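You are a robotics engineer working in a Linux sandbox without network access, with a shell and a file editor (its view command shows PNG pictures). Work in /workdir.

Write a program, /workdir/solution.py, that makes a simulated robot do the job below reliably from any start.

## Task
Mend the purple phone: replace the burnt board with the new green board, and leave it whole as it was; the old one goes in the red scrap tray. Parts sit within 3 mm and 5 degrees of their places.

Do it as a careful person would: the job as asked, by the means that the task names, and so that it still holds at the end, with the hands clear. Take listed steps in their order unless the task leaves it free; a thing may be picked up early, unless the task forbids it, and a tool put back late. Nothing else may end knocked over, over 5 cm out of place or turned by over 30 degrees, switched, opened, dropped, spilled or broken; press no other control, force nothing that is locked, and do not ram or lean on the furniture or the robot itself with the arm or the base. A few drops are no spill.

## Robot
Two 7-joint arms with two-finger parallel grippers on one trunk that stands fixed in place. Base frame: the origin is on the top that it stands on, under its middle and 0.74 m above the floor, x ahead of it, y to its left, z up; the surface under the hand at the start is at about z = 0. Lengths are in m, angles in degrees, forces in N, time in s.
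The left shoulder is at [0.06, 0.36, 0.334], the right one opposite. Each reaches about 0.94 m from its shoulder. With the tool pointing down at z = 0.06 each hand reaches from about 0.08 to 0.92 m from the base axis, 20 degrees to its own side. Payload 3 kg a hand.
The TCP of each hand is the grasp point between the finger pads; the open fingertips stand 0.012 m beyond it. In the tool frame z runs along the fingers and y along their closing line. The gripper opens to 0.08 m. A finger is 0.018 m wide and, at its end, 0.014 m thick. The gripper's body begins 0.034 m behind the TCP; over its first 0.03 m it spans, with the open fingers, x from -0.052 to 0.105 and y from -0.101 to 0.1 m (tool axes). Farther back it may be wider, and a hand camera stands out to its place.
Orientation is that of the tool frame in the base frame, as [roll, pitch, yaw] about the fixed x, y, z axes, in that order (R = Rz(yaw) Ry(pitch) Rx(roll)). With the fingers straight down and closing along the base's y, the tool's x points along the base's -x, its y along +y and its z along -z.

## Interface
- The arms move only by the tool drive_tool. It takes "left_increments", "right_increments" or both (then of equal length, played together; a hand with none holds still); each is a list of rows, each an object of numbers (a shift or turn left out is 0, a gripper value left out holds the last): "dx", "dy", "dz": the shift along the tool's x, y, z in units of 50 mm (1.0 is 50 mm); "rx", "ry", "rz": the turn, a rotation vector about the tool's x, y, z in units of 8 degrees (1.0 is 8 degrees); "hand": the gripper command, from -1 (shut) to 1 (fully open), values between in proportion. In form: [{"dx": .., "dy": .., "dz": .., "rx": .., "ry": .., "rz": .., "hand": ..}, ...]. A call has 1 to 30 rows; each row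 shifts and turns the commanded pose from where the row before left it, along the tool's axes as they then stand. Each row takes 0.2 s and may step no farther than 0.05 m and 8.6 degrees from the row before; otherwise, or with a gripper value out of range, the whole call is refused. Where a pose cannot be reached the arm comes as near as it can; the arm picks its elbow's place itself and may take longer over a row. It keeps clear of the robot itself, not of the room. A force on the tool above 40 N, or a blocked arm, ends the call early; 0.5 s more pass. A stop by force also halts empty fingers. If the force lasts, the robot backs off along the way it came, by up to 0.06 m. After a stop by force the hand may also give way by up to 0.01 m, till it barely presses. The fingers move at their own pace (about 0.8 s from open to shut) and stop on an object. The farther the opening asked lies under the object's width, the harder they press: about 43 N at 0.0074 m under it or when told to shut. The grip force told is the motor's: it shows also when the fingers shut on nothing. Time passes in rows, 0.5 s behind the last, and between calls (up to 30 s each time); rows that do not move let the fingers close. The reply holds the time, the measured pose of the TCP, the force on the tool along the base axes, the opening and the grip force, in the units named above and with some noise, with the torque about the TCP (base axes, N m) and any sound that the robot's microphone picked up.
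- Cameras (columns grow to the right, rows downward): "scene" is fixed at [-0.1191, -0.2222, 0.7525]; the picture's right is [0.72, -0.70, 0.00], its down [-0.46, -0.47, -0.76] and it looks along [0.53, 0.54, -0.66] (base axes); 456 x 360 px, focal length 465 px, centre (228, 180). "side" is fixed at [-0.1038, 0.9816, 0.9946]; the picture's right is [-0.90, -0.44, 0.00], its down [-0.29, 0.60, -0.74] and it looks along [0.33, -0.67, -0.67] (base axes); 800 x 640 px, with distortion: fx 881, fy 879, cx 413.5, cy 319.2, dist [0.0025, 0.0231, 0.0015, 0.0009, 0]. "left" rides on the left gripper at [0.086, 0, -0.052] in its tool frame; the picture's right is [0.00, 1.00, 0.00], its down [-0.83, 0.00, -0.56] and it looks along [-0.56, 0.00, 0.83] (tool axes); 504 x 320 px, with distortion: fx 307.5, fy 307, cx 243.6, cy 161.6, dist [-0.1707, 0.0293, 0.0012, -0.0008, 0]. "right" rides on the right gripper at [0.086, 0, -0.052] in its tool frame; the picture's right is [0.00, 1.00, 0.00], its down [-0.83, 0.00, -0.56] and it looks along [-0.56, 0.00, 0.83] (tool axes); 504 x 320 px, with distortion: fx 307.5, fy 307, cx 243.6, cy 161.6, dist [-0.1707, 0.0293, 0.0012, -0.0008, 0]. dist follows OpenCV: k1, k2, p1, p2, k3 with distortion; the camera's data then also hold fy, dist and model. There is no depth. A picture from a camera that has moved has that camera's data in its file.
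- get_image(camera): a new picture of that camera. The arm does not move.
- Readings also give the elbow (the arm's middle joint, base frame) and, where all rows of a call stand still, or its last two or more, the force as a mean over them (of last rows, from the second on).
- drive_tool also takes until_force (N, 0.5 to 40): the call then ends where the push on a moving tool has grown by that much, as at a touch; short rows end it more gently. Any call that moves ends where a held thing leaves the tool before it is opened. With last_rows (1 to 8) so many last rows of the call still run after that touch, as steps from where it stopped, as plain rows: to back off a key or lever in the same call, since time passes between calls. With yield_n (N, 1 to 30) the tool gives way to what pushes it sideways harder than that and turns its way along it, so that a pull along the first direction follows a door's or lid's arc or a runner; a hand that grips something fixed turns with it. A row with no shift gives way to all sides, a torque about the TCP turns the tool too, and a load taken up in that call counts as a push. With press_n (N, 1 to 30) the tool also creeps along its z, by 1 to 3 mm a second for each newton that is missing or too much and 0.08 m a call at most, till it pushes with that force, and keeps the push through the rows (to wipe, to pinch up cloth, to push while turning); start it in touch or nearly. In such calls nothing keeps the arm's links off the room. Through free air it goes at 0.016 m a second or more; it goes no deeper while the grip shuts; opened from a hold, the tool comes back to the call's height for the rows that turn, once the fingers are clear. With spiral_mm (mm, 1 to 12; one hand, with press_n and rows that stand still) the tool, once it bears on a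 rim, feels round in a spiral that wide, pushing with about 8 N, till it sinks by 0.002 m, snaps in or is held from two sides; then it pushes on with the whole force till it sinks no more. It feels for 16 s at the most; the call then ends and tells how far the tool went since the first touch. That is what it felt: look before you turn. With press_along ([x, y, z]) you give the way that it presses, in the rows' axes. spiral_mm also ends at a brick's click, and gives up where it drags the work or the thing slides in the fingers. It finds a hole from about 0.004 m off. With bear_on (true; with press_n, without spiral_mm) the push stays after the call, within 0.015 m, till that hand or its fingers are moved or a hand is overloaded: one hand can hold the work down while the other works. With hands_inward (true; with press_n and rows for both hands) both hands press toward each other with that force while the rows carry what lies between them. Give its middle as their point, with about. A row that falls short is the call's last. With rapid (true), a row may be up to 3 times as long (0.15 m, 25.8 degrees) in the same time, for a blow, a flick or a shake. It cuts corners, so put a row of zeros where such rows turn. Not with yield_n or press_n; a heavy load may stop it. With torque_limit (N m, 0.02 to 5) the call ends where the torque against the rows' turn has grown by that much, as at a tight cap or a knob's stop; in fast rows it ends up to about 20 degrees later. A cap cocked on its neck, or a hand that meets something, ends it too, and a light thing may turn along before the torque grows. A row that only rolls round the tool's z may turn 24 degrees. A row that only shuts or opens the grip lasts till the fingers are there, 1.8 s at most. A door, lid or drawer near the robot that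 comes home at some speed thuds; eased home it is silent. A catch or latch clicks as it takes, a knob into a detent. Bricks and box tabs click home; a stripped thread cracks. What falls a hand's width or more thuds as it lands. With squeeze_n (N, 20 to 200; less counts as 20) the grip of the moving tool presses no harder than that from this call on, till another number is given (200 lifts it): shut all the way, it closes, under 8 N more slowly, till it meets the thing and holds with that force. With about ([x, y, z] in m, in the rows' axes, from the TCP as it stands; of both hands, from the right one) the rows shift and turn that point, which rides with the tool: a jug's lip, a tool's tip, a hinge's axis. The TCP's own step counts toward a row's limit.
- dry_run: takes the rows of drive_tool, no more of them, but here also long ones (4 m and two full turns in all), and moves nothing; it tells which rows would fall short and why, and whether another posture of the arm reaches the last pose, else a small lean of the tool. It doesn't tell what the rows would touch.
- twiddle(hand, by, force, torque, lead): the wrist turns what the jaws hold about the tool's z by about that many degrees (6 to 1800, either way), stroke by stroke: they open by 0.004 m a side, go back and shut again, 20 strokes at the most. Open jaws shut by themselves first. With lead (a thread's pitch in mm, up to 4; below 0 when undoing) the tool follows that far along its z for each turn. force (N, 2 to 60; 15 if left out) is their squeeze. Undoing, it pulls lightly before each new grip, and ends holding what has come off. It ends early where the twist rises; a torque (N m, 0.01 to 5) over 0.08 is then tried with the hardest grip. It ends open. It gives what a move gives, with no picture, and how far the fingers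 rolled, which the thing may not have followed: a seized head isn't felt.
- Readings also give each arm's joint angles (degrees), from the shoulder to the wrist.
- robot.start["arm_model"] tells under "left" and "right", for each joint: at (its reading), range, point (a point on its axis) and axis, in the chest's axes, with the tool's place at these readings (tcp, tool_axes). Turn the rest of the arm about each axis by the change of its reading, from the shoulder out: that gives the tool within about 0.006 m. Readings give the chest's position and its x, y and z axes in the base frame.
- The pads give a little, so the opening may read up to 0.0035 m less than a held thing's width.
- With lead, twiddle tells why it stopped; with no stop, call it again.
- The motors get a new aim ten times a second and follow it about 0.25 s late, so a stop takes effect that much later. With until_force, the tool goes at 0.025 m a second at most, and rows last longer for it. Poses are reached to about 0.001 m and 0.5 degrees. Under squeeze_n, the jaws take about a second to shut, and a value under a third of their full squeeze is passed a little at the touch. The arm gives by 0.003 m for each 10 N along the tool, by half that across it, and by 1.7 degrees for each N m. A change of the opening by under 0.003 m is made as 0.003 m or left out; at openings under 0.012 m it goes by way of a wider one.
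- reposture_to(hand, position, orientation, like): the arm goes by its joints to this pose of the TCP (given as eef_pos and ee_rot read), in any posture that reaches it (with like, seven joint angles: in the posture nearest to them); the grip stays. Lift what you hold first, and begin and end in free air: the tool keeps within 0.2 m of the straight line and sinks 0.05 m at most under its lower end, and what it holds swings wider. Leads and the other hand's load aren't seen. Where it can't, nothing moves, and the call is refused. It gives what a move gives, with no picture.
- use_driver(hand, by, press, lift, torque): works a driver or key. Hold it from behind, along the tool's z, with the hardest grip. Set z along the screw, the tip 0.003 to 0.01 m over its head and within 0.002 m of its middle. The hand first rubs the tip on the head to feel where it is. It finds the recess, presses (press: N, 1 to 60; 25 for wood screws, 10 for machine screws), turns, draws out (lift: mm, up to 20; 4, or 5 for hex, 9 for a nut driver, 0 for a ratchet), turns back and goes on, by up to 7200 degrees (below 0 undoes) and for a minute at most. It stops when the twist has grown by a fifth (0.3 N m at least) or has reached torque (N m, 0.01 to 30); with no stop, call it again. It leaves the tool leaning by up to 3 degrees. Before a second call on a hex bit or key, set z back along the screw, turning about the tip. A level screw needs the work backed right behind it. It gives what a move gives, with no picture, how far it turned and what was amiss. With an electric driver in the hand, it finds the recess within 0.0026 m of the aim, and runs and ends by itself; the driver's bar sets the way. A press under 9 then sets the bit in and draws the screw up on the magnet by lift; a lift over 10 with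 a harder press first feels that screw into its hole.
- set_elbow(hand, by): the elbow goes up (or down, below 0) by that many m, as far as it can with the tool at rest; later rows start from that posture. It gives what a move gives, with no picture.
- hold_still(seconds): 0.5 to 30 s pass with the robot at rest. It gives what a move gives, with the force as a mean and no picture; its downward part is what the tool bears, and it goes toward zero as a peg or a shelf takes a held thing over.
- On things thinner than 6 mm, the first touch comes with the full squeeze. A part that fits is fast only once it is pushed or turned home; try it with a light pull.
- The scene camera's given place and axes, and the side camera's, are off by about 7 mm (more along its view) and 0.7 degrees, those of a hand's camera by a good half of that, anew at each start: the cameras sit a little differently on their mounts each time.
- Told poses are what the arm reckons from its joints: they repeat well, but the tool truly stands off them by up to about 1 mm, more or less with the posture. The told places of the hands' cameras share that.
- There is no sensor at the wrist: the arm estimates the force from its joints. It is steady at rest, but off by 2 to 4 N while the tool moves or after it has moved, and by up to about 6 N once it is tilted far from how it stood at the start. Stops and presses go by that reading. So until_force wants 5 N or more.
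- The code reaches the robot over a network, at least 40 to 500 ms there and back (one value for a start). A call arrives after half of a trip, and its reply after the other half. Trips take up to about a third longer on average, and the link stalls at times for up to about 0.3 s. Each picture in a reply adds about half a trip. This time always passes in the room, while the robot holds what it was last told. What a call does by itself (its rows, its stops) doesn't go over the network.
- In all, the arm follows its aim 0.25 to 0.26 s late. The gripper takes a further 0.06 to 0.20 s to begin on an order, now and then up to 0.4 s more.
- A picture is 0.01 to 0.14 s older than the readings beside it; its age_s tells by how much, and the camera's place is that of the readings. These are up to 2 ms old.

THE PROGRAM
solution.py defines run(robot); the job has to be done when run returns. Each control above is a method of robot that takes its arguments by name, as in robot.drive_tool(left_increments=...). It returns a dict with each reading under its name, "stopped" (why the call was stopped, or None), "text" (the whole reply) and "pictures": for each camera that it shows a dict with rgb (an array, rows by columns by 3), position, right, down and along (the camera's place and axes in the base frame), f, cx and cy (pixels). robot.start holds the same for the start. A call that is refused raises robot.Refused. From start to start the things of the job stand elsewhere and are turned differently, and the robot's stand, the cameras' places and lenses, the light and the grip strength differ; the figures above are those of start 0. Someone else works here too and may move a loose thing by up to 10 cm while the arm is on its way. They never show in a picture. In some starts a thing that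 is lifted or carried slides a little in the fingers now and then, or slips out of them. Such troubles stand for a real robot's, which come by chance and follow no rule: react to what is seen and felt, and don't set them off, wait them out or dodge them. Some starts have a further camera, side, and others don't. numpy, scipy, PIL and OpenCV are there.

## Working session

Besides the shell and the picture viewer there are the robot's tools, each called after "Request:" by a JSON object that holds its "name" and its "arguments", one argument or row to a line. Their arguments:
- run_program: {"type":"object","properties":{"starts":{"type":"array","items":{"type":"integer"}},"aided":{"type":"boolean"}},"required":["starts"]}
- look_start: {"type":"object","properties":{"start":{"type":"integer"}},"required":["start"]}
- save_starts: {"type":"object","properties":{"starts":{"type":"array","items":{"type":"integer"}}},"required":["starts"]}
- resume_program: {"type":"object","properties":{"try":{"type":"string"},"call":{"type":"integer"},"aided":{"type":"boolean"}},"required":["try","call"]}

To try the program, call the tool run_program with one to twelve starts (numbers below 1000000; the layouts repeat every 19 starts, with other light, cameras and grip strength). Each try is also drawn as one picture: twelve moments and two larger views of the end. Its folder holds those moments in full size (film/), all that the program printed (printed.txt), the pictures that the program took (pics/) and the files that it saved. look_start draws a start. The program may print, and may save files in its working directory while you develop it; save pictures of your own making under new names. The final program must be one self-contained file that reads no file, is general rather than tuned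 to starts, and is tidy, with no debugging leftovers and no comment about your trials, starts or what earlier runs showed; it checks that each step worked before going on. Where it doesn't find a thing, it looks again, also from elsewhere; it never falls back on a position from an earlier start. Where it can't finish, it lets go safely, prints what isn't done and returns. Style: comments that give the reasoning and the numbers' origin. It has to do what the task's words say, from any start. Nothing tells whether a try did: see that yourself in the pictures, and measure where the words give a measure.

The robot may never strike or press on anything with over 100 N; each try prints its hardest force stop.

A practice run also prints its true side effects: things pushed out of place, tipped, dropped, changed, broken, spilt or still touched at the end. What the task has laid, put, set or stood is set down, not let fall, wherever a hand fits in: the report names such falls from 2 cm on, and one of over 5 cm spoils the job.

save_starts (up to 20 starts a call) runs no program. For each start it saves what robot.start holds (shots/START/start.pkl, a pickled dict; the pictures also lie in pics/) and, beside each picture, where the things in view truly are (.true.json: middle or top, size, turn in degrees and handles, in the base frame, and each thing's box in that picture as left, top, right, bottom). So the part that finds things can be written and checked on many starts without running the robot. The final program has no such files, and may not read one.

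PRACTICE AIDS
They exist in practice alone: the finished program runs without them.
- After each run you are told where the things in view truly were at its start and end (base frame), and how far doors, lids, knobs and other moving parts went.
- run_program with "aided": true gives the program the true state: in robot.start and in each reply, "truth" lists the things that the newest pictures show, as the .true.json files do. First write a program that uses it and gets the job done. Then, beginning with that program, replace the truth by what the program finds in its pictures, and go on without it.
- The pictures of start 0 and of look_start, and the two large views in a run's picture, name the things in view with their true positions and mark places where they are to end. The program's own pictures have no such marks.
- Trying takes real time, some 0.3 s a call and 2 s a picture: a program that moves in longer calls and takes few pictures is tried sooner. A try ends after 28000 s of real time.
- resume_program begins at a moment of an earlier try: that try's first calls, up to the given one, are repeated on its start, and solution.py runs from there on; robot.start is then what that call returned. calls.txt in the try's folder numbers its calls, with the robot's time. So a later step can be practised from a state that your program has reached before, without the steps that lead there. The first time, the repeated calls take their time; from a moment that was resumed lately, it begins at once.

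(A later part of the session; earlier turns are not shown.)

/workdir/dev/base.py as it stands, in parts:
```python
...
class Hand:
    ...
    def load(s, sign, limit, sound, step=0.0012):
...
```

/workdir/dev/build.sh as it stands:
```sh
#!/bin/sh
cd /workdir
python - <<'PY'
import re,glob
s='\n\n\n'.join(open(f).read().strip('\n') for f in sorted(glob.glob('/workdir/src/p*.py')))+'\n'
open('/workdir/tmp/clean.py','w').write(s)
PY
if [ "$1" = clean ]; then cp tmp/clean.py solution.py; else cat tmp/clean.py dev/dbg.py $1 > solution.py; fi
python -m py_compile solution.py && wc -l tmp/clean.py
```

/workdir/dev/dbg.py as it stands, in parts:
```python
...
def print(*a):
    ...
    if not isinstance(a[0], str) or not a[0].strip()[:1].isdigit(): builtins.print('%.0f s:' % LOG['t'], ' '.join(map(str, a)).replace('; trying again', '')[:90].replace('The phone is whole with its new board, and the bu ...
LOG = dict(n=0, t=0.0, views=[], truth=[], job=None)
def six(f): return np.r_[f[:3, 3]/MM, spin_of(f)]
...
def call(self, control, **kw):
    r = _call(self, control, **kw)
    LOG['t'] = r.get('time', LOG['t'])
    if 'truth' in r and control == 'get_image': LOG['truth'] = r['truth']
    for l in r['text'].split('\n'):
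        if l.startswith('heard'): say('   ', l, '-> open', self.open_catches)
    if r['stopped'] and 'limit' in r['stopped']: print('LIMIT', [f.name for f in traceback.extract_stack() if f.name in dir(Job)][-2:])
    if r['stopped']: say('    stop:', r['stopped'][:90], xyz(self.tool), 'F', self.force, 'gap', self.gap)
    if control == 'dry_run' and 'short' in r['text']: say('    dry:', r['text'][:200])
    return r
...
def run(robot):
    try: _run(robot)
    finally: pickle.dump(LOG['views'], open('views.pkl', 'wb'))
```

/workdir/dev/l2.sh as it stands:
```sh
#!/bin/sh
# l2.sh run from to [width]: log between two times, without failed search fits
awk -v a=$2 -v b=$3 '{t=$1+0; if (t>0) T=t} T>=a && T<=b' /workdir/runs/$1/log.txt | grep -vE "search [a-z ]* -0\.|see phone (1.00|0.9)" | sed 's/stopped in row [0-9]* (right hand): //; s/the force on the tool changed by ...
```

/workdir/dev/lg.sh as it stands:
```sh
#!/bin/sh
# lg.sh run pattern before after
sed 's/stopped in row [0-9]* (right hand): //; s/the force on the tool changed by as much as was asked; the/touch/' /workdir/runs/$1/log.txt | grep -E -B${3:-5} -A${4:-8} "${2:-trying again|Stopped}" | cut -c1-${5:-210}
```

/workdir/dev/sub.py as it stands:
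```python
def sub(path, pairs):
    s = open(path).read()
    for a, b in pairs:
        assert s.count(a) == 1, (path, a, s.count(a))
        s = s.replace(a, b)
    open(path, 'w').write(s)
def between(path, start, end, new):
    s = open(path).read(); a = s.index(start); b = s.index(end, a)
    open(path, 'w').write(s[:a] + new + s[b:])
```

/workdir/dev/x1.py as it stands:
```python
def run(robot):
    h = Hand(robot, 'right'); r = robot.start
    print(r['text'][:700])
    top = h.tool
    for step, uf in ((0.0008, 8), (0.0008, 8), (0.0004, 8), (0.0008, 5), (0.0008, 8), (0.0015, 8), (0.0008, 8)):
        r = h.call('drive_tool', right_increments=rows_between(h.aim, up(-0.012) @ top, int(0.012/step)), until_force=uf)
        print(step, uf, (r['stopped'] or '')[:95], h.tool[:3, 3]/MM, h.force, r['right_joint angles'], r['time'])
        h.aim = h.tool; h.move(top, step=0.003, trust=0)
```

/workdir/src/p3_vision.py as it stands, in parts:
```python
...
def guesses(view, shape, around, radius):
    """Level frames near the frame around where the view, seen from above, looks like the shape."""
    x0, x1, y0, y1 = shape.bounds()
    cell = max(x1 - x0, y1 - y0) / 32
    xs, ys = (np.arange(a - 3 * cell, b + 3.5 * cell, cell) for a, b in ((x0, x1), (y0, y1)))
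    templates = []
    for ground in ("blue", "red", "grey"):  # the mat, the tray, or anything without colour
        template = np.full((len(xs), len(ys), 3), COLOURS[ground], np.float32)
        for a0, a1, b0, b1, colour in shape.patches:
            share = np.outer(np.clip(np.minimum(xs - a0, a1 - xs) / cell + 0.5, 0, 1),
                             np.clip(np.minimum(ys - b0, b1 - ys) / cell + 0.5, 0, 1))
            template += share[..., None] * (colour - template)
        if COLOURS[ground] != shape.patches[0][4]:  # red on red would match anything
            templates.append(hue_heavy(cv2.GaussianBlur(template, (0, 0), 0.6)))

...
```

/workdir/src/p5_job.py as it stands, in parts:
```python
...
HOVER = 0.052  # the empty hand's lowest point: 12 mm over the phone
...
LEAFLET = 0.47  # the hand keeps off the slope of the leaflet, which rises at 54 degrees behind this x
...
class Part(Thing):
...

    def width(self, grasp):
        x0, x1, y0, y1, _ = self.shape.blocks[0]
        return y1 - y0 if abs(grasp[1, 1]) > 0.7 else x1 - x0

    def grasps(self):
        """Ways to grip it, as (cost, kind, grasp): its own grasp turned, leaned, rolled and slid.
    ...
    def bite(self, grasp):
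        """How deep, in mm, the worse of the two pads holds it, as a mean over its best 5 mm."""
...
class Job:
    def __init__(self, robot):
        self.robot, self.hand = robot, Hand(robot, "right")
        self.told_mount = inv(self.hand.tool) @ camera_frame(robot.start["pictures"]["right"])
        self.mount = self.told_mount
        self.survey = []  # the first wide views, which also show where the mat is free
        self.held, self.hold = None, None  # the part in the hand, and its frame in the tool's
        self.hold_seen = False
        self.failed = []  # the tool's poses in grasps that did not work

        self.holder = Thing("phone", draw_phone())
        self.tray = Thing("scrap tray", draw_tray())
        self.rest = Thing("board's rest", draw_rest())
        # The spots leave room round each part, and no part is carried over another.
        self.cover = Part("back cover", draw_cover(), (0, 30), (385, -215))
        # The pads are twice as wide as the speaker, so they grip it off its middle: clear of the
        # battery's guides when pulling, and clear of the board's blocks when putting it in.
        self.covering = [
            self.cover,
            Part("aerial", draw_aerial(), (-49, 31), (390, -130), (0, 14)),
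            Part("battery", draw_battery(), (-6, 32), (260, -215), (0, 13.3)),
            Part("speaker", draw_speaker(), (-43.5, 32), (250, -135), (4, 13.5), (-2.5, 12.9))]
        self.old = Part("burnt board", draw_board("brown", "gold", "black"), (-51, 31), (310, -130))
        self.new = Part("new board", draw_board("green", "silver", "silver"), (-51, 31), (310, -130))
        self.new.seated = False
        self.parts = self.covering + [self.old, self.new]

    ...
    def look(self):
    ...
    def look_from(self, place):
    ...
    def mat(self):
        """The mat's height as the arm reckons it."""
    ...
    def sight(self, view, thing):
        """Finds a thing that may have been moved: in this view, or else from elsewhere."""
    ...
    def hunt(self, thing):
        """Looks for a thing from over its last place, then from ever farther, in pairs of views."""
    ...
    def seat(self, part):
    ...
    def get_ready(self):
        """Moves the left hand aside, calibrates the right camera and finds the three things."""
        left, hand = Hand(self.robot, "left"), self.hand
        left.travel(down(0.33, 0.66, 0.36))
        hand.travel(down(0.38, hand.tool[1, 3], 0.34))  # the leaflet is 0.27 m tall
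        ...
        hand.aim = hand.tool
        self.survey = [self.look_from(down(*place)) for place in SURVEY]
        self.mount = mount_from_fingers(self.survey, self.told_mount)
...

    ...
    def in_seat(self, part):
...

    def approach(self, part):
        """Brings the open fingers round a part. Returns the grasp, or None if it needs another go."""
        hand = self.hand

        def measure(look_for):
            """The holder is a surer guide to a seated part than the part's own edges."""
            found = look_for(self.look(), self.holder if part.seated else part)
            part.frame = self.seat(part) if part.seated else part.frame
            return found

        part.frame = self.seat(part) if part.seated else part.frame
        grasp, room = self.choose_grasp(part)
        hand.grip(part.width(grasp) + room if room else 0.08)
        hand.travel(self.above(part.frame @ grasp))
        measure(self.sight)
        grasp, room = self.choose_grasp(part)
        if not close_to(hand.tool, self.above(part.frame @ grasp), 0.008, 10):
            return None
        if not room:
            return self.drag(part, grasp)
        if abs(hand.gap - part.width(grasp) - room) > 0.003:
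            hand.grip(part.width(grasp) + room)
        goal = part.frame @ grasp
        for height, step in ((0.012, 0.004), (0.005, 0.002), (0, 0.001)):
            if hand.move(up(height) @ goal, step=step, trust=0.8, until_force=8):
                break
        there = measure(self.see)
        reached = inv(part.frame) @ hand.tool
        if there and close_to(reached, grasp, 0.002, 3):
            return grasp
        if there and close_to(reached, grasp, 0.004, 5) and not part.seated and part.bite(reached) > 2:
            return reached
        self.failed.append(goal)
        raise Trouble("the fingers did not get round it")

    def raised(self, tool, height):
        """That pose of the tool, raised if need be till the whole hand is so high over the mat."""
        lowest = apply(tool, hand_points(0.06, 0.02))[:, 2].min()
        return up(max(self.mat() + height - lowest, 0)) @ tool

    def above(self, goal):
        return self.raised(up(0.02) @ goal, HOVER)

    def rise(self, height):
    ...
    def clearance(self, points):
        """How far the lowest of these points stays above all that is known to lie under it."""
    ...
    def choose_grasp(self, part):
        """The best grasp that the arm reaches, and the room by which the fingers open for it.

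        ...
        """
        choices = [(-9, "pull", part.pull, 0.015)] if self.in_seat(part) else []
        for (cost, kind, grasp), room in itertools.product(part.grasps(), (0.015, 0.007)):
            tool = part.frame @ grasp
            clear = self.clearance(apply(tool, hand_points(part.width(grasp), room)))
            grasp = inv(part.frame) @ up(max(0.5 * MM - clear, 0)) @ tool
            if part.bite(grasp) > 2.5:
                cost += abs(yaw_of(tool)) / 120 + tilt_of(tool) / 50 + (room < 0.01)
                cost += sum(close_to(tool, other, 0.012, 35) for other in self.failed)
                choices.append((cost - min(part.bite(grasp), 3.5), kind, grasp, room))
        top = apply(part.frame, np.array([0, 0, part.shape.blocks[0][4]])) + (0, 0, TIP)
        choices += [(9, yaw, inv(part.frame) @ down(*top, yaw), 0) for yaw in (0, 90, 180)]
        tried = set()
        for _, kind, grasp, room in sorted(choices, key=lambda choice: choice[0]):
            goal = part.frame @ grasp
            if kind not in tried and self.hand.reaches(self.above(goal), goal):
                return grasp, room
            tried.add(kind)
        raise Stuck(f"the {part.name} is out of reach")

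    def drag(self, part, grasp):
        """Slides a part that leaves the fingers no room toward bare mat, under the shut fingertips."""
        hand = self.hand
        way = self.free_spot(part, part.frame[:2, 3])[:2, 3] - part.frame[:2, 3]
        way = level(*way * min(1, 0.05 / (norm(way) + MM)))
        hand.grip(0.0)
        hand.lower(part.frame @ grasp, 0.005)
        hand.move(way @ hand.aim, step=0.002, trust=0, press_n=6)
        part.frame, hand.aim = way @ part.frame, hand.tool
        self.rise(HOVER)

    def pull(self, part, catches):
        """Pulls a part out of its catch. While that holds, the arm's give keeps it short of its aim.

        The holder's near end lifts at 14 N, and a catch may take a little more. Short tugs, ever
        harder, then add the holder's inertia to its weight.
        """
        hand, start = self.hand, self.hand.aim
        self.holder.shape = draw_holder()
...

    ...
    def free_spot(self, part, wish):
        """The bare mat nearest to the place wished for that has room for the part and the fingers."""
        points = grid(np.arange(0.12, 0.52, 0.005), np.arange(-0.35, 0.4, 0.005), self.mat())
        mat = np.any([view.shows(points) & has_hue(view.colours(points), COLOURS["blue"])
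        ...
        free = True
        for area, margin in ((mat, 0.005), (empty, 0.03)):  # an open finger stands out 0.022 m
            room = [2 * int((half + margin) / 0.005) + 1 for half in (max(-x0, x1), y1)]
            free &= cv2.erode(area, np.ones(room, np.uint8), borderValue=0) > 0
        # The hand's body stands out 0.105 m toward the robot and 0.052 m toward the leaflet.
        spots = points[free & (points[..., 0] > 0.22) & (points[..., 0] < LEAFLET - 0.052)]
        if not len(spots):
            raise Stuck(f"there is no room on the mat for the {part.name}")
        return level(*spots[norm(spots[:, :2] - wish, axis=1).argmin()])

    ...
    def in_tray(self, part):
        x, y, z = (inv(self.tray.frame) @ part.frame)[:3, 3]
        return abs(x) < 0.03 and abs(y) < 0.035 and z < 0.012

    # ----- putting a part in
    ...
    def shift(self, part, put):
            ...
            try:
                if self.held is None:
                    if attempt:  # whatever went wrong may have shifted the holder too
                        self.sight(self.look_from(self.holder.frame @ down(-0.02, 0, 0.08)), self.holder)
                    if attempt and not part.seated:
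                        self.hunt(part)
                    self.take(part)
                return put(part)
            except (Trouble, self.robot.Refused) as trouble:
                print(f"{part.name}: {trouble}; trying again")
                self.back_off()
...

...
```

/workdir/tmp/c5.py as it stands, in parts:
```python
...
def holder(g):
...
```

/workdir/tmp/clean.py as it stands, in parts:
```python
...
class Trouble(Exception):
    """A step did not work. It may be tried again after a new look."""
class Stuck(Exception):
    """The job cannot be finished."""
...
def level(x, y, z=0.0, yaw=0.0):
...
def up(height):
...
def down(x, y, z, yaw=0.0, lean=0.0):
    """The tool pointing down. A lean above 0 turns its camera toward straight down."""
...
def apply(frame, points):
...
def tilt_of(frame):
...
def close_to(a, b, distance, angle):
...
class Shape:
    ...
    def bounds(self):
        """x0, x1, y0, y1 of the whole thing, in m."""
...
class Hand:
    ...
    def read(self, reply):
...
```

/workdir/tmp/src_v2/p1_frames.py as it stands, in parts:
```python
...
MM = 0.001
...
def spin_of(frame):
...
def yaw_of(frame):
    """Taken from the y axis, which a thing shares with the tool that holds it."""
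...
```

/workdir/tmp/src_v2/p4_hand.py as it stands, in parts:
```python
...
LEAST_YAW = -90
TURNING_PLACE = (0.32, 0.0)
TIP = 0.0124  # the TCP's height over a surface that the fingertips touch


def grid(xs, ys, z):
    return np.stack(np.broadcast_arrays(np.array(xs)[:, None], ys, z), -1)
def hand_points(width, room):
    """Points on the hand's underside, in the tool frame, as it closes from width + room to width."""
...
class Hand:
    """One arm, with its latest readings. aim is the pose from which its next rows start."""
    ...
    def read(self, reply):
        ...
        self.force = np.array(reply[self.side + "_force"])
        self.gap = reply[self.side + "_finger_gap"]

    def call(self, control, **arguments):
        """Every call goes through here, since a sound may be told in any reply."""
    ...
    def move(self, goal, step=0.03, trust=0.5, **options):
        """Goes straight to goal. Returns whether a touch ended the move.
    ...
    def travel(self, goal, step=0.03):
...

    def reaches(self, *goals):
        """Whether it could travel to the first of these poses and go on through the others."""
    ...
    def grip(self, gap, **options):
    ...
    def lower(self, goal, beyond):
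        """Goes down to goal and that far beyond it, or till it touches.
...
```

```bash
cd /workdir; cat > tmp/ed.py <<'EOF'
exec(open('/workdir/dev/sub.py').read())
sub('/workdir/dev/dbg.py',[("""    LOG['t'] = r.get('time', LOG['t'])
""","""    LOG['t'] = r.get('time', LOG['t'])
    if self.side == 'right' and control != 'dry_run' and 'right_joint angles' in r:
        who = [f.name for f in traceback.extract_stack()[:-1] if f.name in dir(Job) + ['lower', 'press'] and f.name not in ('shift', 'wrapped', 'call')]
        LOG['q'].append((LOG['t'], control, who, self.tool, r['right_joint angles'], len(kw.get('right_increments', ())), r['stopped']))
"""),("views=[], truth","views=[], q=[], truth"),
("finally: pickle.dump(LOG['views'], open('views.pkl', 'wb'))","finally: pickle.dump(LOG['views'], open('views.pkl', 'wb')); pickle.dump(LOG['q'], open('q.pkl', 'wb'))")])
EOF
python tmp/ed.py; dev/build.sh
cat > dev/q.py <<'EOF'
import pickle,sys,numpy as np
np.set_printoptions(precision=0,suppress=True,linewidth=200)
exec(open('/workdir/src/p1_frames.py').read())
thr=float(sys.argv[1])
for run in sys.argv[2:]:
    Q=pickle.load(open('/workdir/runs/%s/q.pkl'%run,'rb')); print('==',run)
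    for a,b in zip(Q,Q[1:]):
        d=norm((b[3]-a[3])[:3,3]); dq=np.subtract(b[4],a[4])
        slow=b[1]=='drive_tool' and d<0.014 and norm(spin_of(inv(a[3])@b[3]))<2
        excess=abs(dq).max()-d/MM*0.25
        if slow and excess>thr: print('%.0f'%b[0],'/'.join(b[2][-2:]),b[3][:3,3]/MM,'r%.0f'%(np.hypot(b[3][0,3]-0.06,b[3][1,3]+0.36)/MM),'yaw%.0f'%yaw_of(b[3]),'d%.1f'%(d/MM),'rows',b[5],np.array(b[4]),'dq',np.round(dq))
EOF
```

```text
1287 tmp/clean.py
```

Request:
{"name": "run_program", "arguments": {
  "starts": [134,135,136],
  "aided": true
}}

```text
start 134: the program ran to its end; ended at 422 s after 291 calls; force stops 0; side effects: none; picture: runs/028_start134/film.png
truly, at the start (base frame, m): new green board middle [0.255, 0.213, 0.016], turned -77.0 degrees; purple back cover middle [0.325, 0.05, 0.035], turned -90.0 degrees; scrap top [0.38, 0.205, 0.004], turned -90.0 degrees; leaflet middle [0.562, -0.013, 0.133], turned -86.0 degrees; clamped phone middle [0.329, 0.05, 0.019], turned -90.0 degrees; red scrap tray middle [0.38, 0.205, 0.01], turned -90.0 degrees; green battery cell middle [0.362, -0.355, 0.013], turned -90.0 degrees; port board rest middle [0.253, 0.212, 0.007], turned -77.0 degrees
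truly, at the end (base frame, m): new green board middle [0.28, 0.049, 0.034], turned -90.0 degrees; purple back cover middle [0.324, 0.049, 0.035], turned -90.0 degrees; burnt board middle [0.38, 0.206, 0.007], turned -90.0 degrees; scrap top [0.38, 0.205, 0.004], turned -90.0 degrees; clamped phone middle [0.328, 0.049, 0.019], turned -90.0 degrees; red scrap tray middle [0.38, 0.205, 0.01], turned -90.0 degrees; port board rest middle [0.253, 0.212, 0.007], turned -77.0 degrees; leaflet middle [0.562, -0.013, 0.133], turned -86.0 degrees; green battery cell middle [0.324, -0.355, 0.013], turned -90.0 degrees; green battery cell middle [0.286, -0.355, 0.013], turned -90.0 degrees; green battery cell middle [0.362, -0.355, 0.013], turned -90.0 degrees; white cell rest middle [0.305, -0.355, 0.003], turned -90.0 degrees; green battery cell middle [0.248, -0.355, 0.013], turned -90.0 degrees
416 s: OK

start 135: the program ran to its end; ended at 409 s after 342 calls; force stops 0; side effects: none; picture: runs/028_start135/film.png
truly, at the start (base frame, m): new green board middle [0.246, 0.309, 0.016], turned -95.0 degrees; purple back cover middle [0.325, 0.15, 0.035], turned -90.0 degrees; scrap top [0.38, 0.305, 0.004], turned -90.0 degrees; leaflet middle [0.591, 0.198, 0.133], turned -95.0 degrees; red scrap tray middle [0.38, 0.305, 0.01], turned -90.0 degrees; port board rest middle [0.243, 0.309, 0.007], turned -95.0 degrees; clamped phone middle [0.329, 0.15, 0.019], turned -90.0 degrees
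truly, at the end (base frame, m): new green board middle [0.28, 0.148, 0.034], turned -89.0 degrees; purple back cover middle [0.324, 0.149, 0.035], turned -89.0 degrees; burnt board middle [0.38, 0.304, 0.007], turned -90.0 degrees; scrap top [0.38, 0.306, 0.004], turned -90.0 degrees; clamped phone middle [0.328, 0.149, 0.019], turned -89.0 degrees; red scrap tray middle [0.38, 0.306, 0.01], turned -90.0 degrees; port board rest middle [0.243, 0.309, 0.007], turned -95.0 degrees; leaflet middle [0.591, 0.198, 0.133], turned -95.0 degrees; green battery cell middle [0.324, -0.255, 0.013], turned -90.0 degrees; green battery cell middle [0.286, -0.255, 0.013], turned -90.0 degrees; green battery cell middle [0.362, -0.255, 0.013], turned -90.0 degrees; white cell rest middle [0.305, -0.255, 0.003], turned -90.0 degrees; green battery cell middle [0.248, -0.255, 0.013], turned -90.0 degrees
107 s: battery: it left the fingers
230 s: new board: it has to be gripped anew
404 s: OK

start 136: the program ran to its end; ended at 315 s after 288 calls; force stops 0; side effects: none; picture: runs/028_start136/film.png
truly, at the start (base frame, m): new green board middle [0.234, 0.17, 0.016], turned -102.0 degrees; purple back cover middle [0.325, 0.05, 0.035], turned -90.0 degrees; scrap top [0.38, 0.205, 0.004], turned -90.0 degrees; leaflet middle [0.564, 0.005, 0.133], turned -97.0 degrees; red scrap tray middle [0.38, 0.205, 0.01], turned -90.0 degrees; clamped phone middle [0.329, 0.05, 0.019], turned -90.0 degrees; port board rest middle [0.232, 0.171, 0.007], turned -102.0 degrees; green battery cell middle [0.362, -0.355, 0.013], turned -90.0 degrees
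truly, at the end (base frame, m): new green board middle [0.28, 0.049, 0.034], turned -89.0 degrees; purple back cover middle [0.324, 0.049, 0.035], turned -90.0 degrees; burnt board middle [0.38, 0.205, 0.007], turned -90.0 degrees; scrap top [0.38, 0.205, 0.004], turned -90.0 degrees; clamped phone middle [0.328, 0.049, 0.019], turned -90.0 degrees; port board rest middle [0.232, 0.171, 0.007], turned -102.0 degrees; red scrap tray middle [0.38, 0.205, 0.01], turned -90.0 degrees; leaflet middle [0.564, 0.005, 0.133], turned -97.0 degrees; green battery cell middle [0.324, -0.355, 0.013], turned -90.0 degrees; green battery cell middle [0.362, -0.355, 0.013], turned -90.0 degrees; green battery cell middle [0.286, -0.355, 0.013], turned -90.0 degrees; white cell rest middle [0.305, -0.355, 0.003], turned -90.0 degrees; green battery cell middle [0.248, -0.355, 0.013], turned -90.0 degrees
310 s: OK
```

```bash
cd /workdir; python dev/q.py 1.0 028_start134 028_start135 028_start136 | cut -c1-190; python - <<'EOF'
import pickle,numpy as np
np.set_printoptions(precision=0,suppress=True,linewidth=200)
for run in ('028_start134','028_start135'):
    Q=pickle.load(open('/workdir/runs/%s/q.pkl'%run,'rb')); print(run)
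    for b in Q:
        if b[2][-1:]==['lower'] and b[5]>8: print('%.0f'%b[0],b[2][-2],b[3][:3,3]*1000,'r%.0f'%(np.hypot(b[3][0,3]-0.06,b[3][1,3]+0.36)*1000),np.array(b[4]))
EOF
dev/l2.sh 028_start135 95 150
```

```text
== 028_start134
134 set_down/lower [ 260. -165.   12.] r279 yaw0 d8.2 rows 17 [ 55.  21. -26. 163. -76. -10. 106.] dq [ 14.   4. -13.  -2.  -2.  -6.   5.]
167 set_down/lower [248. -85.  12.] r333 yaw0 d7.9 rows 17 [ 38.  20.   4. 159. -58.   2. 100.] dq [ 4.  2. -4. -1. -3. -2.  3.]
180 take/approach [274.  49.  50.] r462 yaw0 d6.4 rows 4 [ 28.  24.  29. 142. -35.  20.  88.] dq [-1.  1.  0. -0. -3. -0.  2.]
248 take/approach [254. -85.  18.] r337 yaw0 d6.2 rows 4 [ 36.  19.   7. 159. -53.   3.  95.] dq [ 3.  2. -3. -1. -2. -1.  2.]
307 take/approach [ 260. -165.   64.] r279 yaw0 d4.8 rows 1 [127.   8. -67. 172.  54.   9.   7.] dq [-13.   0.  14.  -1.   3.  -1.  -2.]
312 take/approach [ 259. -165.   18.] r279 yaw0 d6.4 rows 4 [105.  24. -38. 162.  92.  14. -24.] dq [-1.  2.  1. -1.  3.  1. -3.]
314 take/approach [ 260. -166.   12.] r279 yaw0 d5.6 rows 6 [104.  25. -38. 161.  95.  15. -26.] dq [-1.  2.  1. -1.  2.  1. -2.]
== 028_start135
276 press/press [273. 148.  45.] r551 yaw1 d0.1 rows 1 [ 47.  32.  18. 125. -22.  26.  82.] dq [-1.  0.  1.  0. -1.  0.  1.]
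== 028_start136
194 take/approach [254. -86.  13.] r336 yaw0 d5.4 rows 6 [107.  26. -35. 155.  78.  16.  -4.] dq [-1.  1.  1. -1.  2.  0. -2.]
233 take/approach [ 251. -165.   64.] r273 yaw0 d4.1 rows 1 [133.   5. -72. 174.  47.   6.  14.] dq [-14.  -1.  13.   0.  -4.  -2.   3.]
237 take/approach [ 250. -165.   18.] r273 yaw-0 d6.7 rows 4 [104.  22. -36. 162.  94.  13. -24.] dq [-1.  2.  1. -1.  3.  1. -3.]
239 take/approach [ 249. -165.   14.] r272 yaw-0 d5.0 rows 6 [103.  24. -35. 162.  97.  13. -26.] dq [-0.  1.  1. -1.  3.  1. -2.]
240 take [ 249. -165.   13.] r272 yaw0 d0.2 rows 1 [103.  24. -35. 162.  96.  13. -25.] dq [-0. -0.  0.  0. -1.  0.  1.]
290 take/approach [ 375. -165.   18.] r371 yaw0 d7.0 rows 4 [ 82.  27. -36. 151.  70.  16. -20.] dq [-0.  2.  1. -1.  5. -0. -4.]
028_start134
69 set_down [ 384. -165.   13.] r378 [ 28.  21.   1. 156. -10.   2.  39.]
102 set_down [391. -80.  14.] r434 [ 34.  25.   4. 146. -11.   9.  48.]
134 set_down [ 260. -165.   12.] r279 [ 55.  21. -26. 163. -76. -10. 106.]
167 set_down [248. -85.  12.] r333 [ 38.  20.   4. 159. -58.   2. 100.]
199 set_down [374. 207.  17.] r648 [ 36.  49.  26. 101. -33.  38.  81.]
228 insert [272.  50.  46.] r462 [ 29.  24.  28. 142. -35.  20.  88.]
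263 insert [285.  50.  46.] r468 [ 27.  25.  28. 140. -34.  20.  86.]
288 press_home [281.  50.  51.] r466 [ 28.  24.  29. 141. -34.  21.  85.]
330 insert [319.  50.  46.] r485 [109.  35. -45. 135.  53.  30.  21.]
371 insert [275.  50.  46.] r463 [114.  32. -44. 139.  53.  27.  24.]
407 insert [324.  50.  45.] r488 [107.  34. -44. 135.  52.  29.  22.]
028_start135
60 set_down [384. -65.  14.] r438 [ 34.  25.   5. 146. -16.   9.  54.]
87 set_down [391.  21.  14.] r504 [ 38.  30.   8. 133. -13.  17.  59.]
146 set_down [261. -65.  13.] r357 [ 47.  20.   2. 159. -24.   1.  74.]
173 set_down [248.  15.  12.] r420 [ 49.  24.   9. 148. -26.   8.  83.]
200 set_down [374. 305.  17.] r736 [ 54.  60.  14.  75. -16.  47.  73.]
226 set_down [308.  20.  16.] r454 [ 20.  33.  30. 133.   3.  34.  44.]
268 insert [274. 148.  46.] r551 [ 48.  31.  17. 125. -21.  26.  81.]
302 insert [285. 148.  46.] r556 [ 46.  32.  18. 124. -21.  27.  80.]
328 insert [319. 149.  47.] r571 [ 44.  34.  18. 121. -20.  29.  76.]
364 insert [276. 149.  46.] r553 [ 47.  32.  18. 125. -21.  27.  81.]
395 insert [324. 149.  44.] r574 [ 45.  34.  17. 120. -20.  28.  76.]
 103.6 heard: pop -> open 3
 104.5 #20 take see battery 1.00 [318.8 148.8 42.2 yaw -0.1 tilt 0.1] T ([0.319, 0.149, 0.046], 0.0, 0)
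 104.5 gap 42.8 hold [ 0.4 0.1 -0.3 -0. -0.1 -0.3] F [-1.3 -0.4 0.6]
 104.5 LAY_ASIDE battery
 107.3 stop: the held thing left the tool; the commanded pose is now th [270.4 -31.7 56.9 yaw -0.4 tilt 0.2] F [-0.5 0.7 0.9] gap 0.0241
battery: it left the fingers; trying again
 112.1 HUNT battery
 118.5 #22 hunt search battery 1.00 [277.1 -4.5 -0.3 yaw -0.2 tilt 0.0] T ([0.278, -0.004, 0.003], 0.0, 0)
 118.5 TAKE battery
 129.4 #24 see battery 1.00 [277.6 -4.2 -0.3 yaw -0.2 tilt 0.0] T ([0.278, -0.004, 0.003], 0.0, 0)
 135.9 #25 see battery 1.00 [277.6 -4.3 -0.3 yaw -0.2 tilt 0.0] T ([0.278, -0.004, 0.003], 0.0, 0)
 139.1 #26 take see battery 0.92 [277.1 -4.6 43.3 yaw -0.1 tilt 0.3] T ([0.277, -0.004, 0.047], 0.0, 0)
 139.1 gap 42.8 hold [ 0.4 -0. -0. 0.1 0.1 -0.1] F [ 0. 0.6 -0.5]
 139.1 LAY_ASIDE battery
 140.8 #27 lay_aside/carry see battery 0.90 [259.6 -65.0 43.1 yaw -0.2 tilt 0.3] T ([0.26, -0.065, 0.047], 0.0, 0)
 146.4 stop: touch [260.7 -65.3 12.8 yaw 0.3 tilt 0.6] F [-1.9 0. 1.9] gap 0.0428
 146.4 release at [260.7 -65.3 12.8 yaw 0.3 tilt 0.6] part-seat [ -59.3 -213.9 -32. 0.3 0.2 0.3] hold [ 0.3 0.2 0.1 0.2 -0.1 -0. ]
```

```bash
cd /workdir; dev/lg.sh 026_start131 "DROP aerial" 0 8 170; python dev/show.py 1.3 2 026_start131:21,22,23,24
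```

```text
 135.6 DROP aerial [([-31, -31, 30], 17.0, 28)]
aerial: dropped [([-31, -31, 30], 17.0, 28)]; trying again
 139.4   #26  see phone 0.98 [325.8 50.3 0.7 yaw 0.0 tilt 0.0] d [-0.   0.1  0.1 -0.   0.   0. ] T ([0.329, 0.05, 0.019], 0.0, 0)
 139.4 HUNT aerial
 144.1   #27 hunt search aerial -0.52 [358.4 127.3 32.3 yaw 97.1 tilt 11.8] d  T ([0.295, 0.019, 0.031], 17.0, 28)
 153.1   #29 hunt search aerial -0.47 [277.2 60.5 14.2 yaw -0.9 tilt 0.0] d  T ([0.295, 0.019, 0.031], 17.0, 28)
 163.1   #31 hunt search aerial -0.55 [329.9 189.9 17.2 yaw 1.8 tilt 53.1] d  T ([0.295, 0.019, 0.031], 17.0, 28)
 174.1   #33 hunt search aerial -0.43 [365.5 24.1 14.9 yaw 89.6 tilt 57.0] d  T ([0.295, 0.019, 0.031], 17.0, 28)
 183.2   #35 hunt search aerial -0.47 [320.2 82.7 25.4 yaw -88.1 tilt 77.5] d  T ([0.295, 0.019, 0.031], 17.0, 28)
```

View /workdir/tmp/a.png

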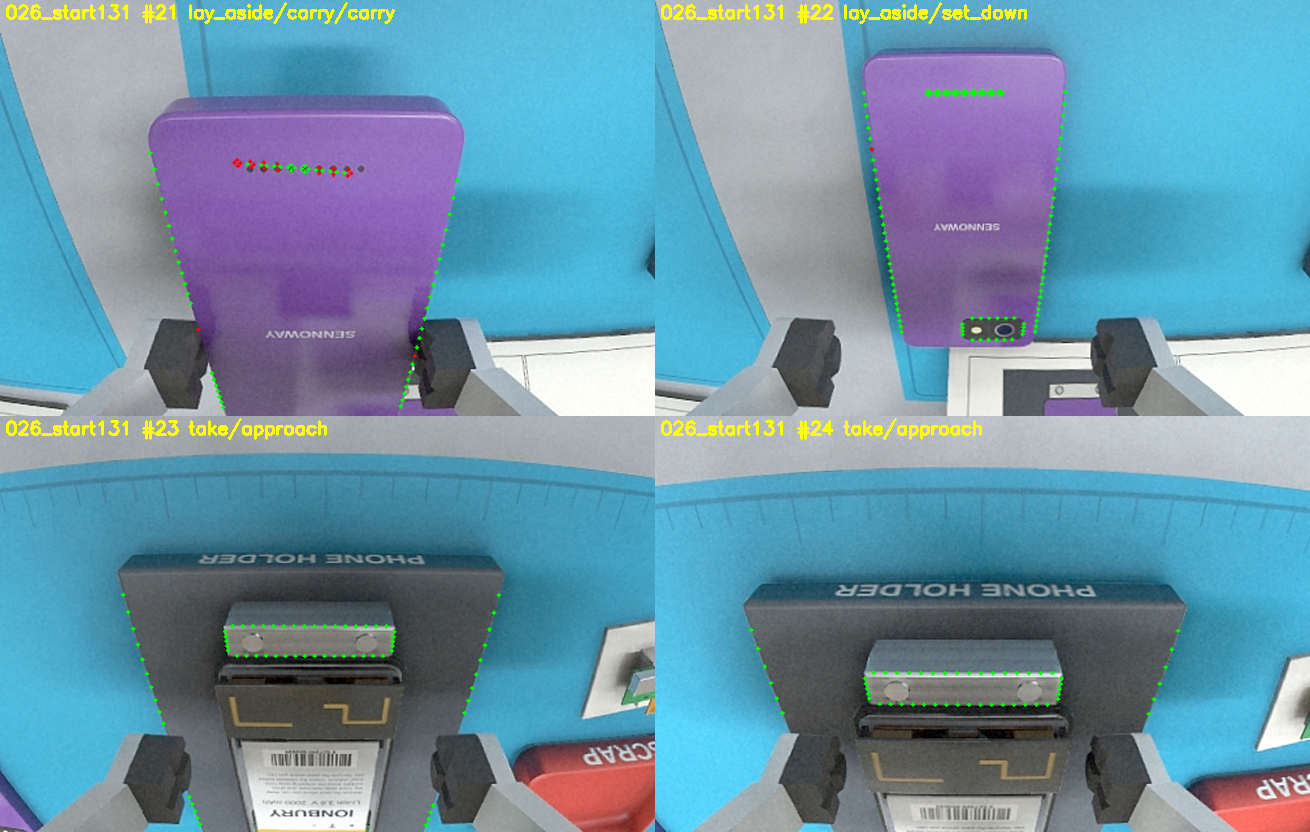

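```bash
cd /workdir; python dev/show.py 1.3 2 026_start131:26,27,28,29; dev/l2.sh 026_start131 50 112 175
```

```text
 53.0 #11 see phone 0.77 [326.2 50.5 0.3 yaw -0.0 tilt 0.0] T ([0.329, 0.05, 0.019], 0.0, 0)
 53.0 HUNT back cover
 58.6 #12 hunt search back cover 0.86 [345.3 -23.3 9.7 yaw -0.6 tilt 20.0] T ([0.344, -0.025, 0.015], -1.0, 20)
 58.6 TAKE back cover
 58.6 grasp [ 0.1 4.2 21.9] turn 1 rel tilt 20 tool [345.1 -26.8 31.7 yaw -0.0 tilt 0.0] room 0 bite 0.0
 67.5 #14 see back cover 0.99 [345.4 -23.2 9.9 yaw -0.5 tilt 20.0] T ([0.344, -0.025, 0.015], -1.0, 20)
 67.5 grasp [ 0.1 4.2 21.9] turn 1 rel tilt 20 tool [345.3 -26.6 31.9 yaw 0.0 tilt 0.0] room 0 bite 0.0
 67.5 DRAG back cover 
 73.5 stop: touch [345.2 -26.0 37.0 yaw -0.2 tilt 0.1] F [ 1.5 -1.2 2. ] gap 0.0
 79.9 grasp [0. 3.5 9.8] turn 0 rel tilt 12 tool [344.9 -65.1 20.3 yaw -0.6 tilt 8.0] room 0.015 bite 6.9
 83.3 #15 see back cover -0.07 [334.0 -65.1 9.6 yaw -0.1 tilt 20.0] d T ([0.345, -0.029, 0.014], 0.0, 18)
 83.3 HUNT back cover
 88.7 #16 /sight/hunt search back cover 0.87 [345.8 -27.6 9.1 yaw 0.1 tilt 18.4] T ([0.345, -0.029, 0.014], 0.0, 18)
 88.7 grasp [ 0. 1.8 18.9] turn -0 rel tilt 0 tool [345.7 -31.9 27.6 yaw 0.1 tilt 18.4] room 0.007 bite 3.7
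 98.3 #18 see back cover 1.00 [346.1 -27.3 9.1 yaw 0.2 tilt 18.4] T ([0.345, -0.029, 0.014], 0.0, 18)
 98.3 grasp [ 0. 1.8 18.9] turn 0 rel tilt 0 tool [346.0 -31.6 27.6 yaw 0.2 tilt 18.4] room 0.007 bite 3.7
 104.7 #19 see back cover 1.00 [346.4 -27.2 9.5 yaw 0.1 tilt 18.4] T ([0.345, -0.029, 0.014], 0.0, 18)
 108.3 #20 take see back cover -0.67 [345.0 -27.5 57.4 yaw -0.1 tilt 29.0] d T ([0.345, -0.028, 0.061], 0.0, 19)
 108.3 gap 57.0 hold [ 0. 1.8 5.3 0. 0. -0. ] F [ 4.1 1.1 -0.1]
 108.3 LAY_ASIDE back cover
 111.4 #21 lay_aside/carry/carry see back cover -0.65 [383.5 -163.3 45.9 yaw -0.4 tilt 11.2] d T ([0.384, -0.163, 0.049], 0.0, 1)
```

View /workdir/tmp/a.png

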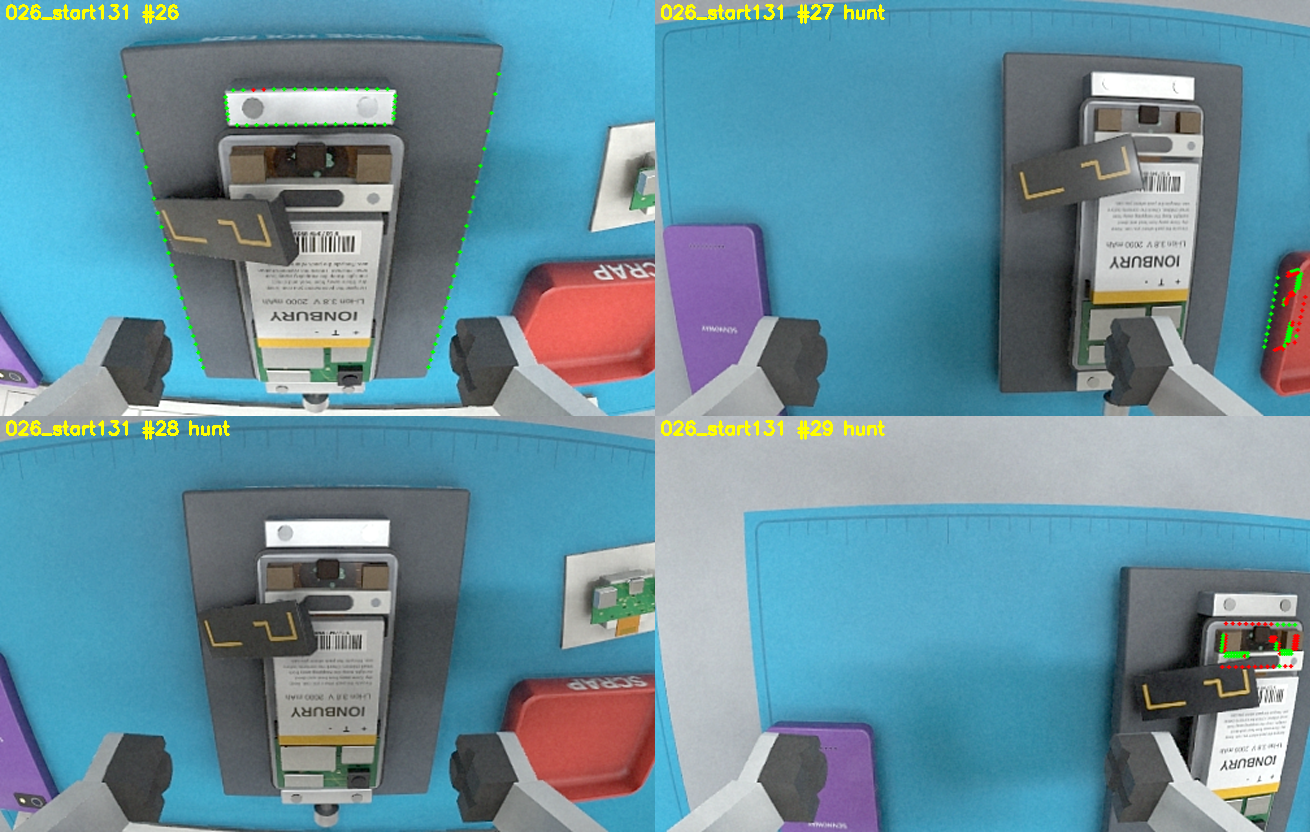

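```bash
cd /workdir; cat > tmp/ed.py <<'EOF'
exec(open('/workdir/dev/sub.py').read())
P3='/workdir/src/p3_vision.py'; P4='/workdir/src/p4_hand.py'; P5='/workdir/src/p5_job.py'
sub(P3,[('''("blue", "red", "grey"):  # the mat, the tray, or anything without colour''','''("blue", "red", "dark", "grey"):  # the mat, the tray, the holder, the phone''')])
sub(P4,[('''def grid(xs''','''def cramp(points):
    """By how much the wrist at these points is too near the right shoulder.

    Within 0.35 m of it the elbow is folded to its limit. The arm then keeps shifting its posture,
    and the hand wobbles so much that a slow touch becomes a blow.
    """
    return np.maximum(0.35 - norm(points[..., :2] - SHOULDERS[0], axis=-1), 0)


def grid(xs'''),
("TURNING_PLACE = (0.32, 0.0)\n","TURNING_PLACE = (0.32, 0.0)\nSHOULDERS = ((0.06, -0.36), (0.06, 0.36))\nWRIST = np.array([0, 0, -0.207])  # in the tool frame, from the arm model\n"),
('''        self.gap = reply[self.side + "_finger_gap"]
''','''        self.gap = reply[self.side + "_finger_gap"]
        self.joints = reply[self.side + "_joint angles"]
'''),
('''    def reaches(self''','''    def square_up(self):
        """Puts the elbow out to the right, from where the arm reaches over to the left arm's base."""
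        self.travel(down(0.38, self.tool[1, 3], 0.34))  # the leaflet is 0.27 m tall
        self.call("reposture_to", hand=self.side, position=[0.36, 0.10, 0.33],
                  orientation=[180, 0, 180], like=[50, 0, 10, 120, 0, 55, 65])
        self.aim = self.tool

    def reaches(self''')])
between(P5,'        left, hand = Hand(self.robot','        self.survey = [self.look_from','''        Hand(self.robot, "left").travel(down(0.33, 0.66, 0.36))
        self.hand.square_up()
''')
sub(P5,[('(390, -130), (0, 14)','(315, -122), (0, 14)'),('(260, -215), (0, 13.3)','(392, -122), (0, 13.3)'),('(250, -135), (4, 13.5)','(268, -120), (4, 13.5)'),
('''"black"), (-51, 31), (310, -130))''','''"black"), (-51, 31), (200, 0))'''),('''"silver"), (-51, 31), (310, -130))''','''"silver"), (-51, 31), (200, 0))'''),
('''        for area, margin in ((mat, 0.005), (empty, 0.03)):  # an open finger stands out 0.022 m
            room = [2 * int((half + margin) / 0.005) + 1 for half in (max(-x0, x1), y1)]
''','''        # An open finger stands out by 0.022 m.
        for area, margins in ((mat, (0.005, 0.005)), (empty, (0.024, 0.03))):
            room = 2 * (np.add((max(-x0, x1), y1), margins) // 0.005).astype(int) + 1
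'''),
('''        spots = points[free & (points[..., 0] > 0.22) & (points[..., 0] < LEAFLET - 0.052)]
''','''        free &= norm(points[..., :2] - SHOULDERS[1], axis=-1) > 0.26
        spots = points[free & (points[..., 0] < LEAFLET - 0.052)]
'''),
("spots[norm(spots[:, :2] - wish, axis=1).argmin()]","spots[np.argmin(norm(spots[:, :2] - wish, axis=1) + 10 * cramp(spots))]"),
("np.arange(0.12, 0.52, 0.005)","np.arange(0.14, 0.52, 0.005)"),
('''                if self.held is None:
                    if attempt:  # whatever went wrong may have shifted the holder too
                        self.sight(self.look_from(self.holder.frame @ down(-0.02, 0, 0.08)), self.holder)
                    if attempt and not part.seated:
                        self.hunt(part)
''','''                if self.held is None:
                    if self.hand.joints[2] < -20:  # the elbow has swung over to the left
                        self.hand.square_up()
                    if attempt and not part.seated:
                        self.hunt(part)
                        if part is self.old and self.in_tray(part):
                            return  # it has fallen where it belongs
'''),
("                return put(part)\n","                put(part)\n                return\n"),
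('''        x, y, z = (inv(self.tray.frame) @ part.frame)[:3, 3]
        return abs(x) < 0.03 and abs(y) < 0.035 and z < 0.012
''','''        """Whether a board lies on the tray's floor."""
        return self.over_tray(part) and part.frame[2, 3] < self.mat() + 0.008 and tilt_of(part.frame) < 12

    def over_tray(self, part):
        x0, x1, y0, y1 = self.tray.shape.bounds()
        x, y, _ = apply(inv(self.tray.frame) @ part.frame, part.middle())
        return x0 < x < x1 and y0 < y < y1
'''),
('''    def width(self, grasp):''','''    def middle(self):
        """The middle of its top."""
        x0, x1, _, _ = self.shape.bounds()
        return np.array([(x0 + x1) / 2, 0, self.shape.top])

    def width(self, grasp):'''),
])
between(P5,'    def approach(self','    def raised(self','''    def approach(self, part):
        """Brings the open fingers round a part. Returns the grasp, or None if it needs another go."""
        hand = self.hand

        def measure(look_for):
            """The holder is a surer guide to a seated part than the part's own edges."""
            view = self.look()
            found = look_for(view, self.holder if part.seated else part)
            if part.seated:
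                part.frame = self.seat(part)
            return view, found

        part.frame = self.seat(part) if part.seated else part.frame
        grasp, room = self.choose_grasp(part)
        hand.grip(part.width(grasp) + room if room else 0.08)
        hand.travel(self.above(part.frame @ grasp))
        view, _ = measure(self.sight)
        if self.over_tray(part):
            self.sight(view, self.tray)
        grasp, room = self.choose_grasp(part)
        goal = part.frame @ grasp
        if not close_to(hand.tool, self.above(goal), 0.008, 10):
            return None
        if not room:
            self.drag(part, goal)
            self.hunt(part)
            return None
        if abs(hand.gap - part.width(grasp) - room) > 0.003:
            hand.grip(part.width(grasp) + room)
        for back, step in ((0.012, 0.004), (0.005, 0.002), (0, 0.001)):
            if hand.move(goal @ up(-back), step=step, trust=0.8, until_force=8):
                grasp = grasp @ up((inv(goal) @ hand.tool)[2, 3])  # it ends higher up
                break
        _, there = measure(self.see)
        deep = close_to(hand.tool, goal, 0.002, 3) or not part.seated and part.bite(grasp) > 2
        if there and deep and close_to(hand.tool, part.frame @ grasp, 0.002, 3):
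            return grasp
        self.failed.append(goal)
        raise Trouble("the fingers did not get round it")

''')
sub(P5,[("return self.raised(up(0.02) @ goal, HOVER)","return self.raised(goal @ up(-0.02), HOVER)")])
between(P5,'        choices = [(-9','    def pull(self','''        choices = [(-9, "pull", part.pull, 0.015)] if self.in_seat(part) else []
        for (cost, kind, grasp), room in itertools.product(part.grasps(), (0.015, 0.007)):
            points = hand_points(part.width(grasp), room)
            for _ in range(3):
                tool = part.frame @ grasp
                clear = self.clearance(apply(tool, points))
                if clear > 0.3 * MM or part.bite(grasp) < 2.5:
                    break
                grasp = grasp @ up(clear - 0.7 * MM)
            if clear > 0.3 * MM and part.bite(grasp) > 2.5:
                cost += abs(yaw_of(tool)) / 120 + tilt_of(tool) / 50 + (room < 0.01)
                cost += cramp(apply(tool, WRIST)) / 0.04
                cost += sum(close_to(tool, other, 0.012, 35) for other in self.failed)
                choices.append((cost - min(part.bite(grasp), 3.5), kind, grasp, room))
        top = part.shape.blocks[0][4] + TIP
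        choices += [(9, turn, down(0, 0, top, turn), 0) for turn in (0, 90, 180)]
        tried = set()
        for _, kind, grasp, room in sorted(choices, key=lambda choice: choice[0]):
            goal = part.frame @ grasp
            if kind not in tried and self.hand.reaches(self.above(goal), goal):
                return grasp, room
            tried.add(kind)
        raise Stuck(f"the {part.name} is out of reach")

    def drag(self, part, touch):
        """Slides a part that leaves the fingers no room into the open, under the shut fingertips."""
        hand = self.hand
        open_place = self.tray.frame if self.over_tray(part) else self.free_spot(part, touch[:2, 3])
        way = open_place[:2, 3] - apply(part.frame, part.middle())[:2]
        way = level(*way * min(1, 0.04 / (norm(way) + MM)))
        hand.grip(0.0)
        hand.lower(touch, 0.005)
        hand.move(way @ hand.aim, step=0.0014, trust=0, press_n=8)
        hand.aim = hand.tool
        self.rise(HOVER)

''')
EOF
python tmp/ed.py; dev/build.sh dev/drop.py; cat dev/t1.py | head -50
```

```text
1327 tmp/clean.py
exec(open('/workdir/tmp/clean.py').read())
import pickle, time
class R:
    start = pickle.load(open('/workdir/shots/0/start.pkl', 'rb'))
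    def dry_run(self, **k): return dict(text='')
j = Job(R()); j.holder.frame = level(0.325, 0.05); j.tray.frame = level(0.38, 0.205); j.new.frame = level(0.2, 0.2, 0.013, 20); j.rest.frame = level(0.2, 0.2, 0, 20)
np.set_printoptions(precision=1, suppress=True)
def show(p):
    t = time.time(); g, room = j.choose_grasp(p); T = p.frame @ g
    print(p.name, 'grasp xyz', g[:3, 3]/MM, 'turn %.0f' % yaw_of(g), 'rel tilt %.0f' % tilt_of(g), 'tool yaw %.0f tilt %.0f' % (yaw_of(T), tilt_of(T)), 'room', room, 'bite %.1f' % p.bite(g), '%.2f s' % (time.time()-t))
show(j.new)
for p in j.covering:
    p.frame = j.seat(p); show(p); p.seated = False; p.frame = level(*(j.holder.frame[:2, 3] + p.spot)); show(p)
c, a, b, s = j.covering
b.frame = level(0.347, -0.0164, 0.0105) @ pose(spin=(30.4, 0, 0)); show(b)
b.frame = level(0.33, -0.002, 0.014); show(b); b.frame = level(0.38, -0.115)
for y, r in ((-0.036, 14), (-0.025, 18), (-0.014, 26)):
    c.frame = level(0.33, y, 0.029*np.sin(np.radians(r))) @ pose(spin=(r, 0, 0)); show(c)
c.frame = level(0.37, -0.21)
j.old.seated = False; j.old.frame = level(0.31, 0.125, 0.015) @ pose(spin=(8, 0, 0)); show(j.old)
j.old.frame = level(0.30, 0.125, 0.007) @ pose(spin=(-20, 0, 0)); show(j.old)
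j.old.frame = level(0.373, 0.205, 0.004); show(j.old)
```

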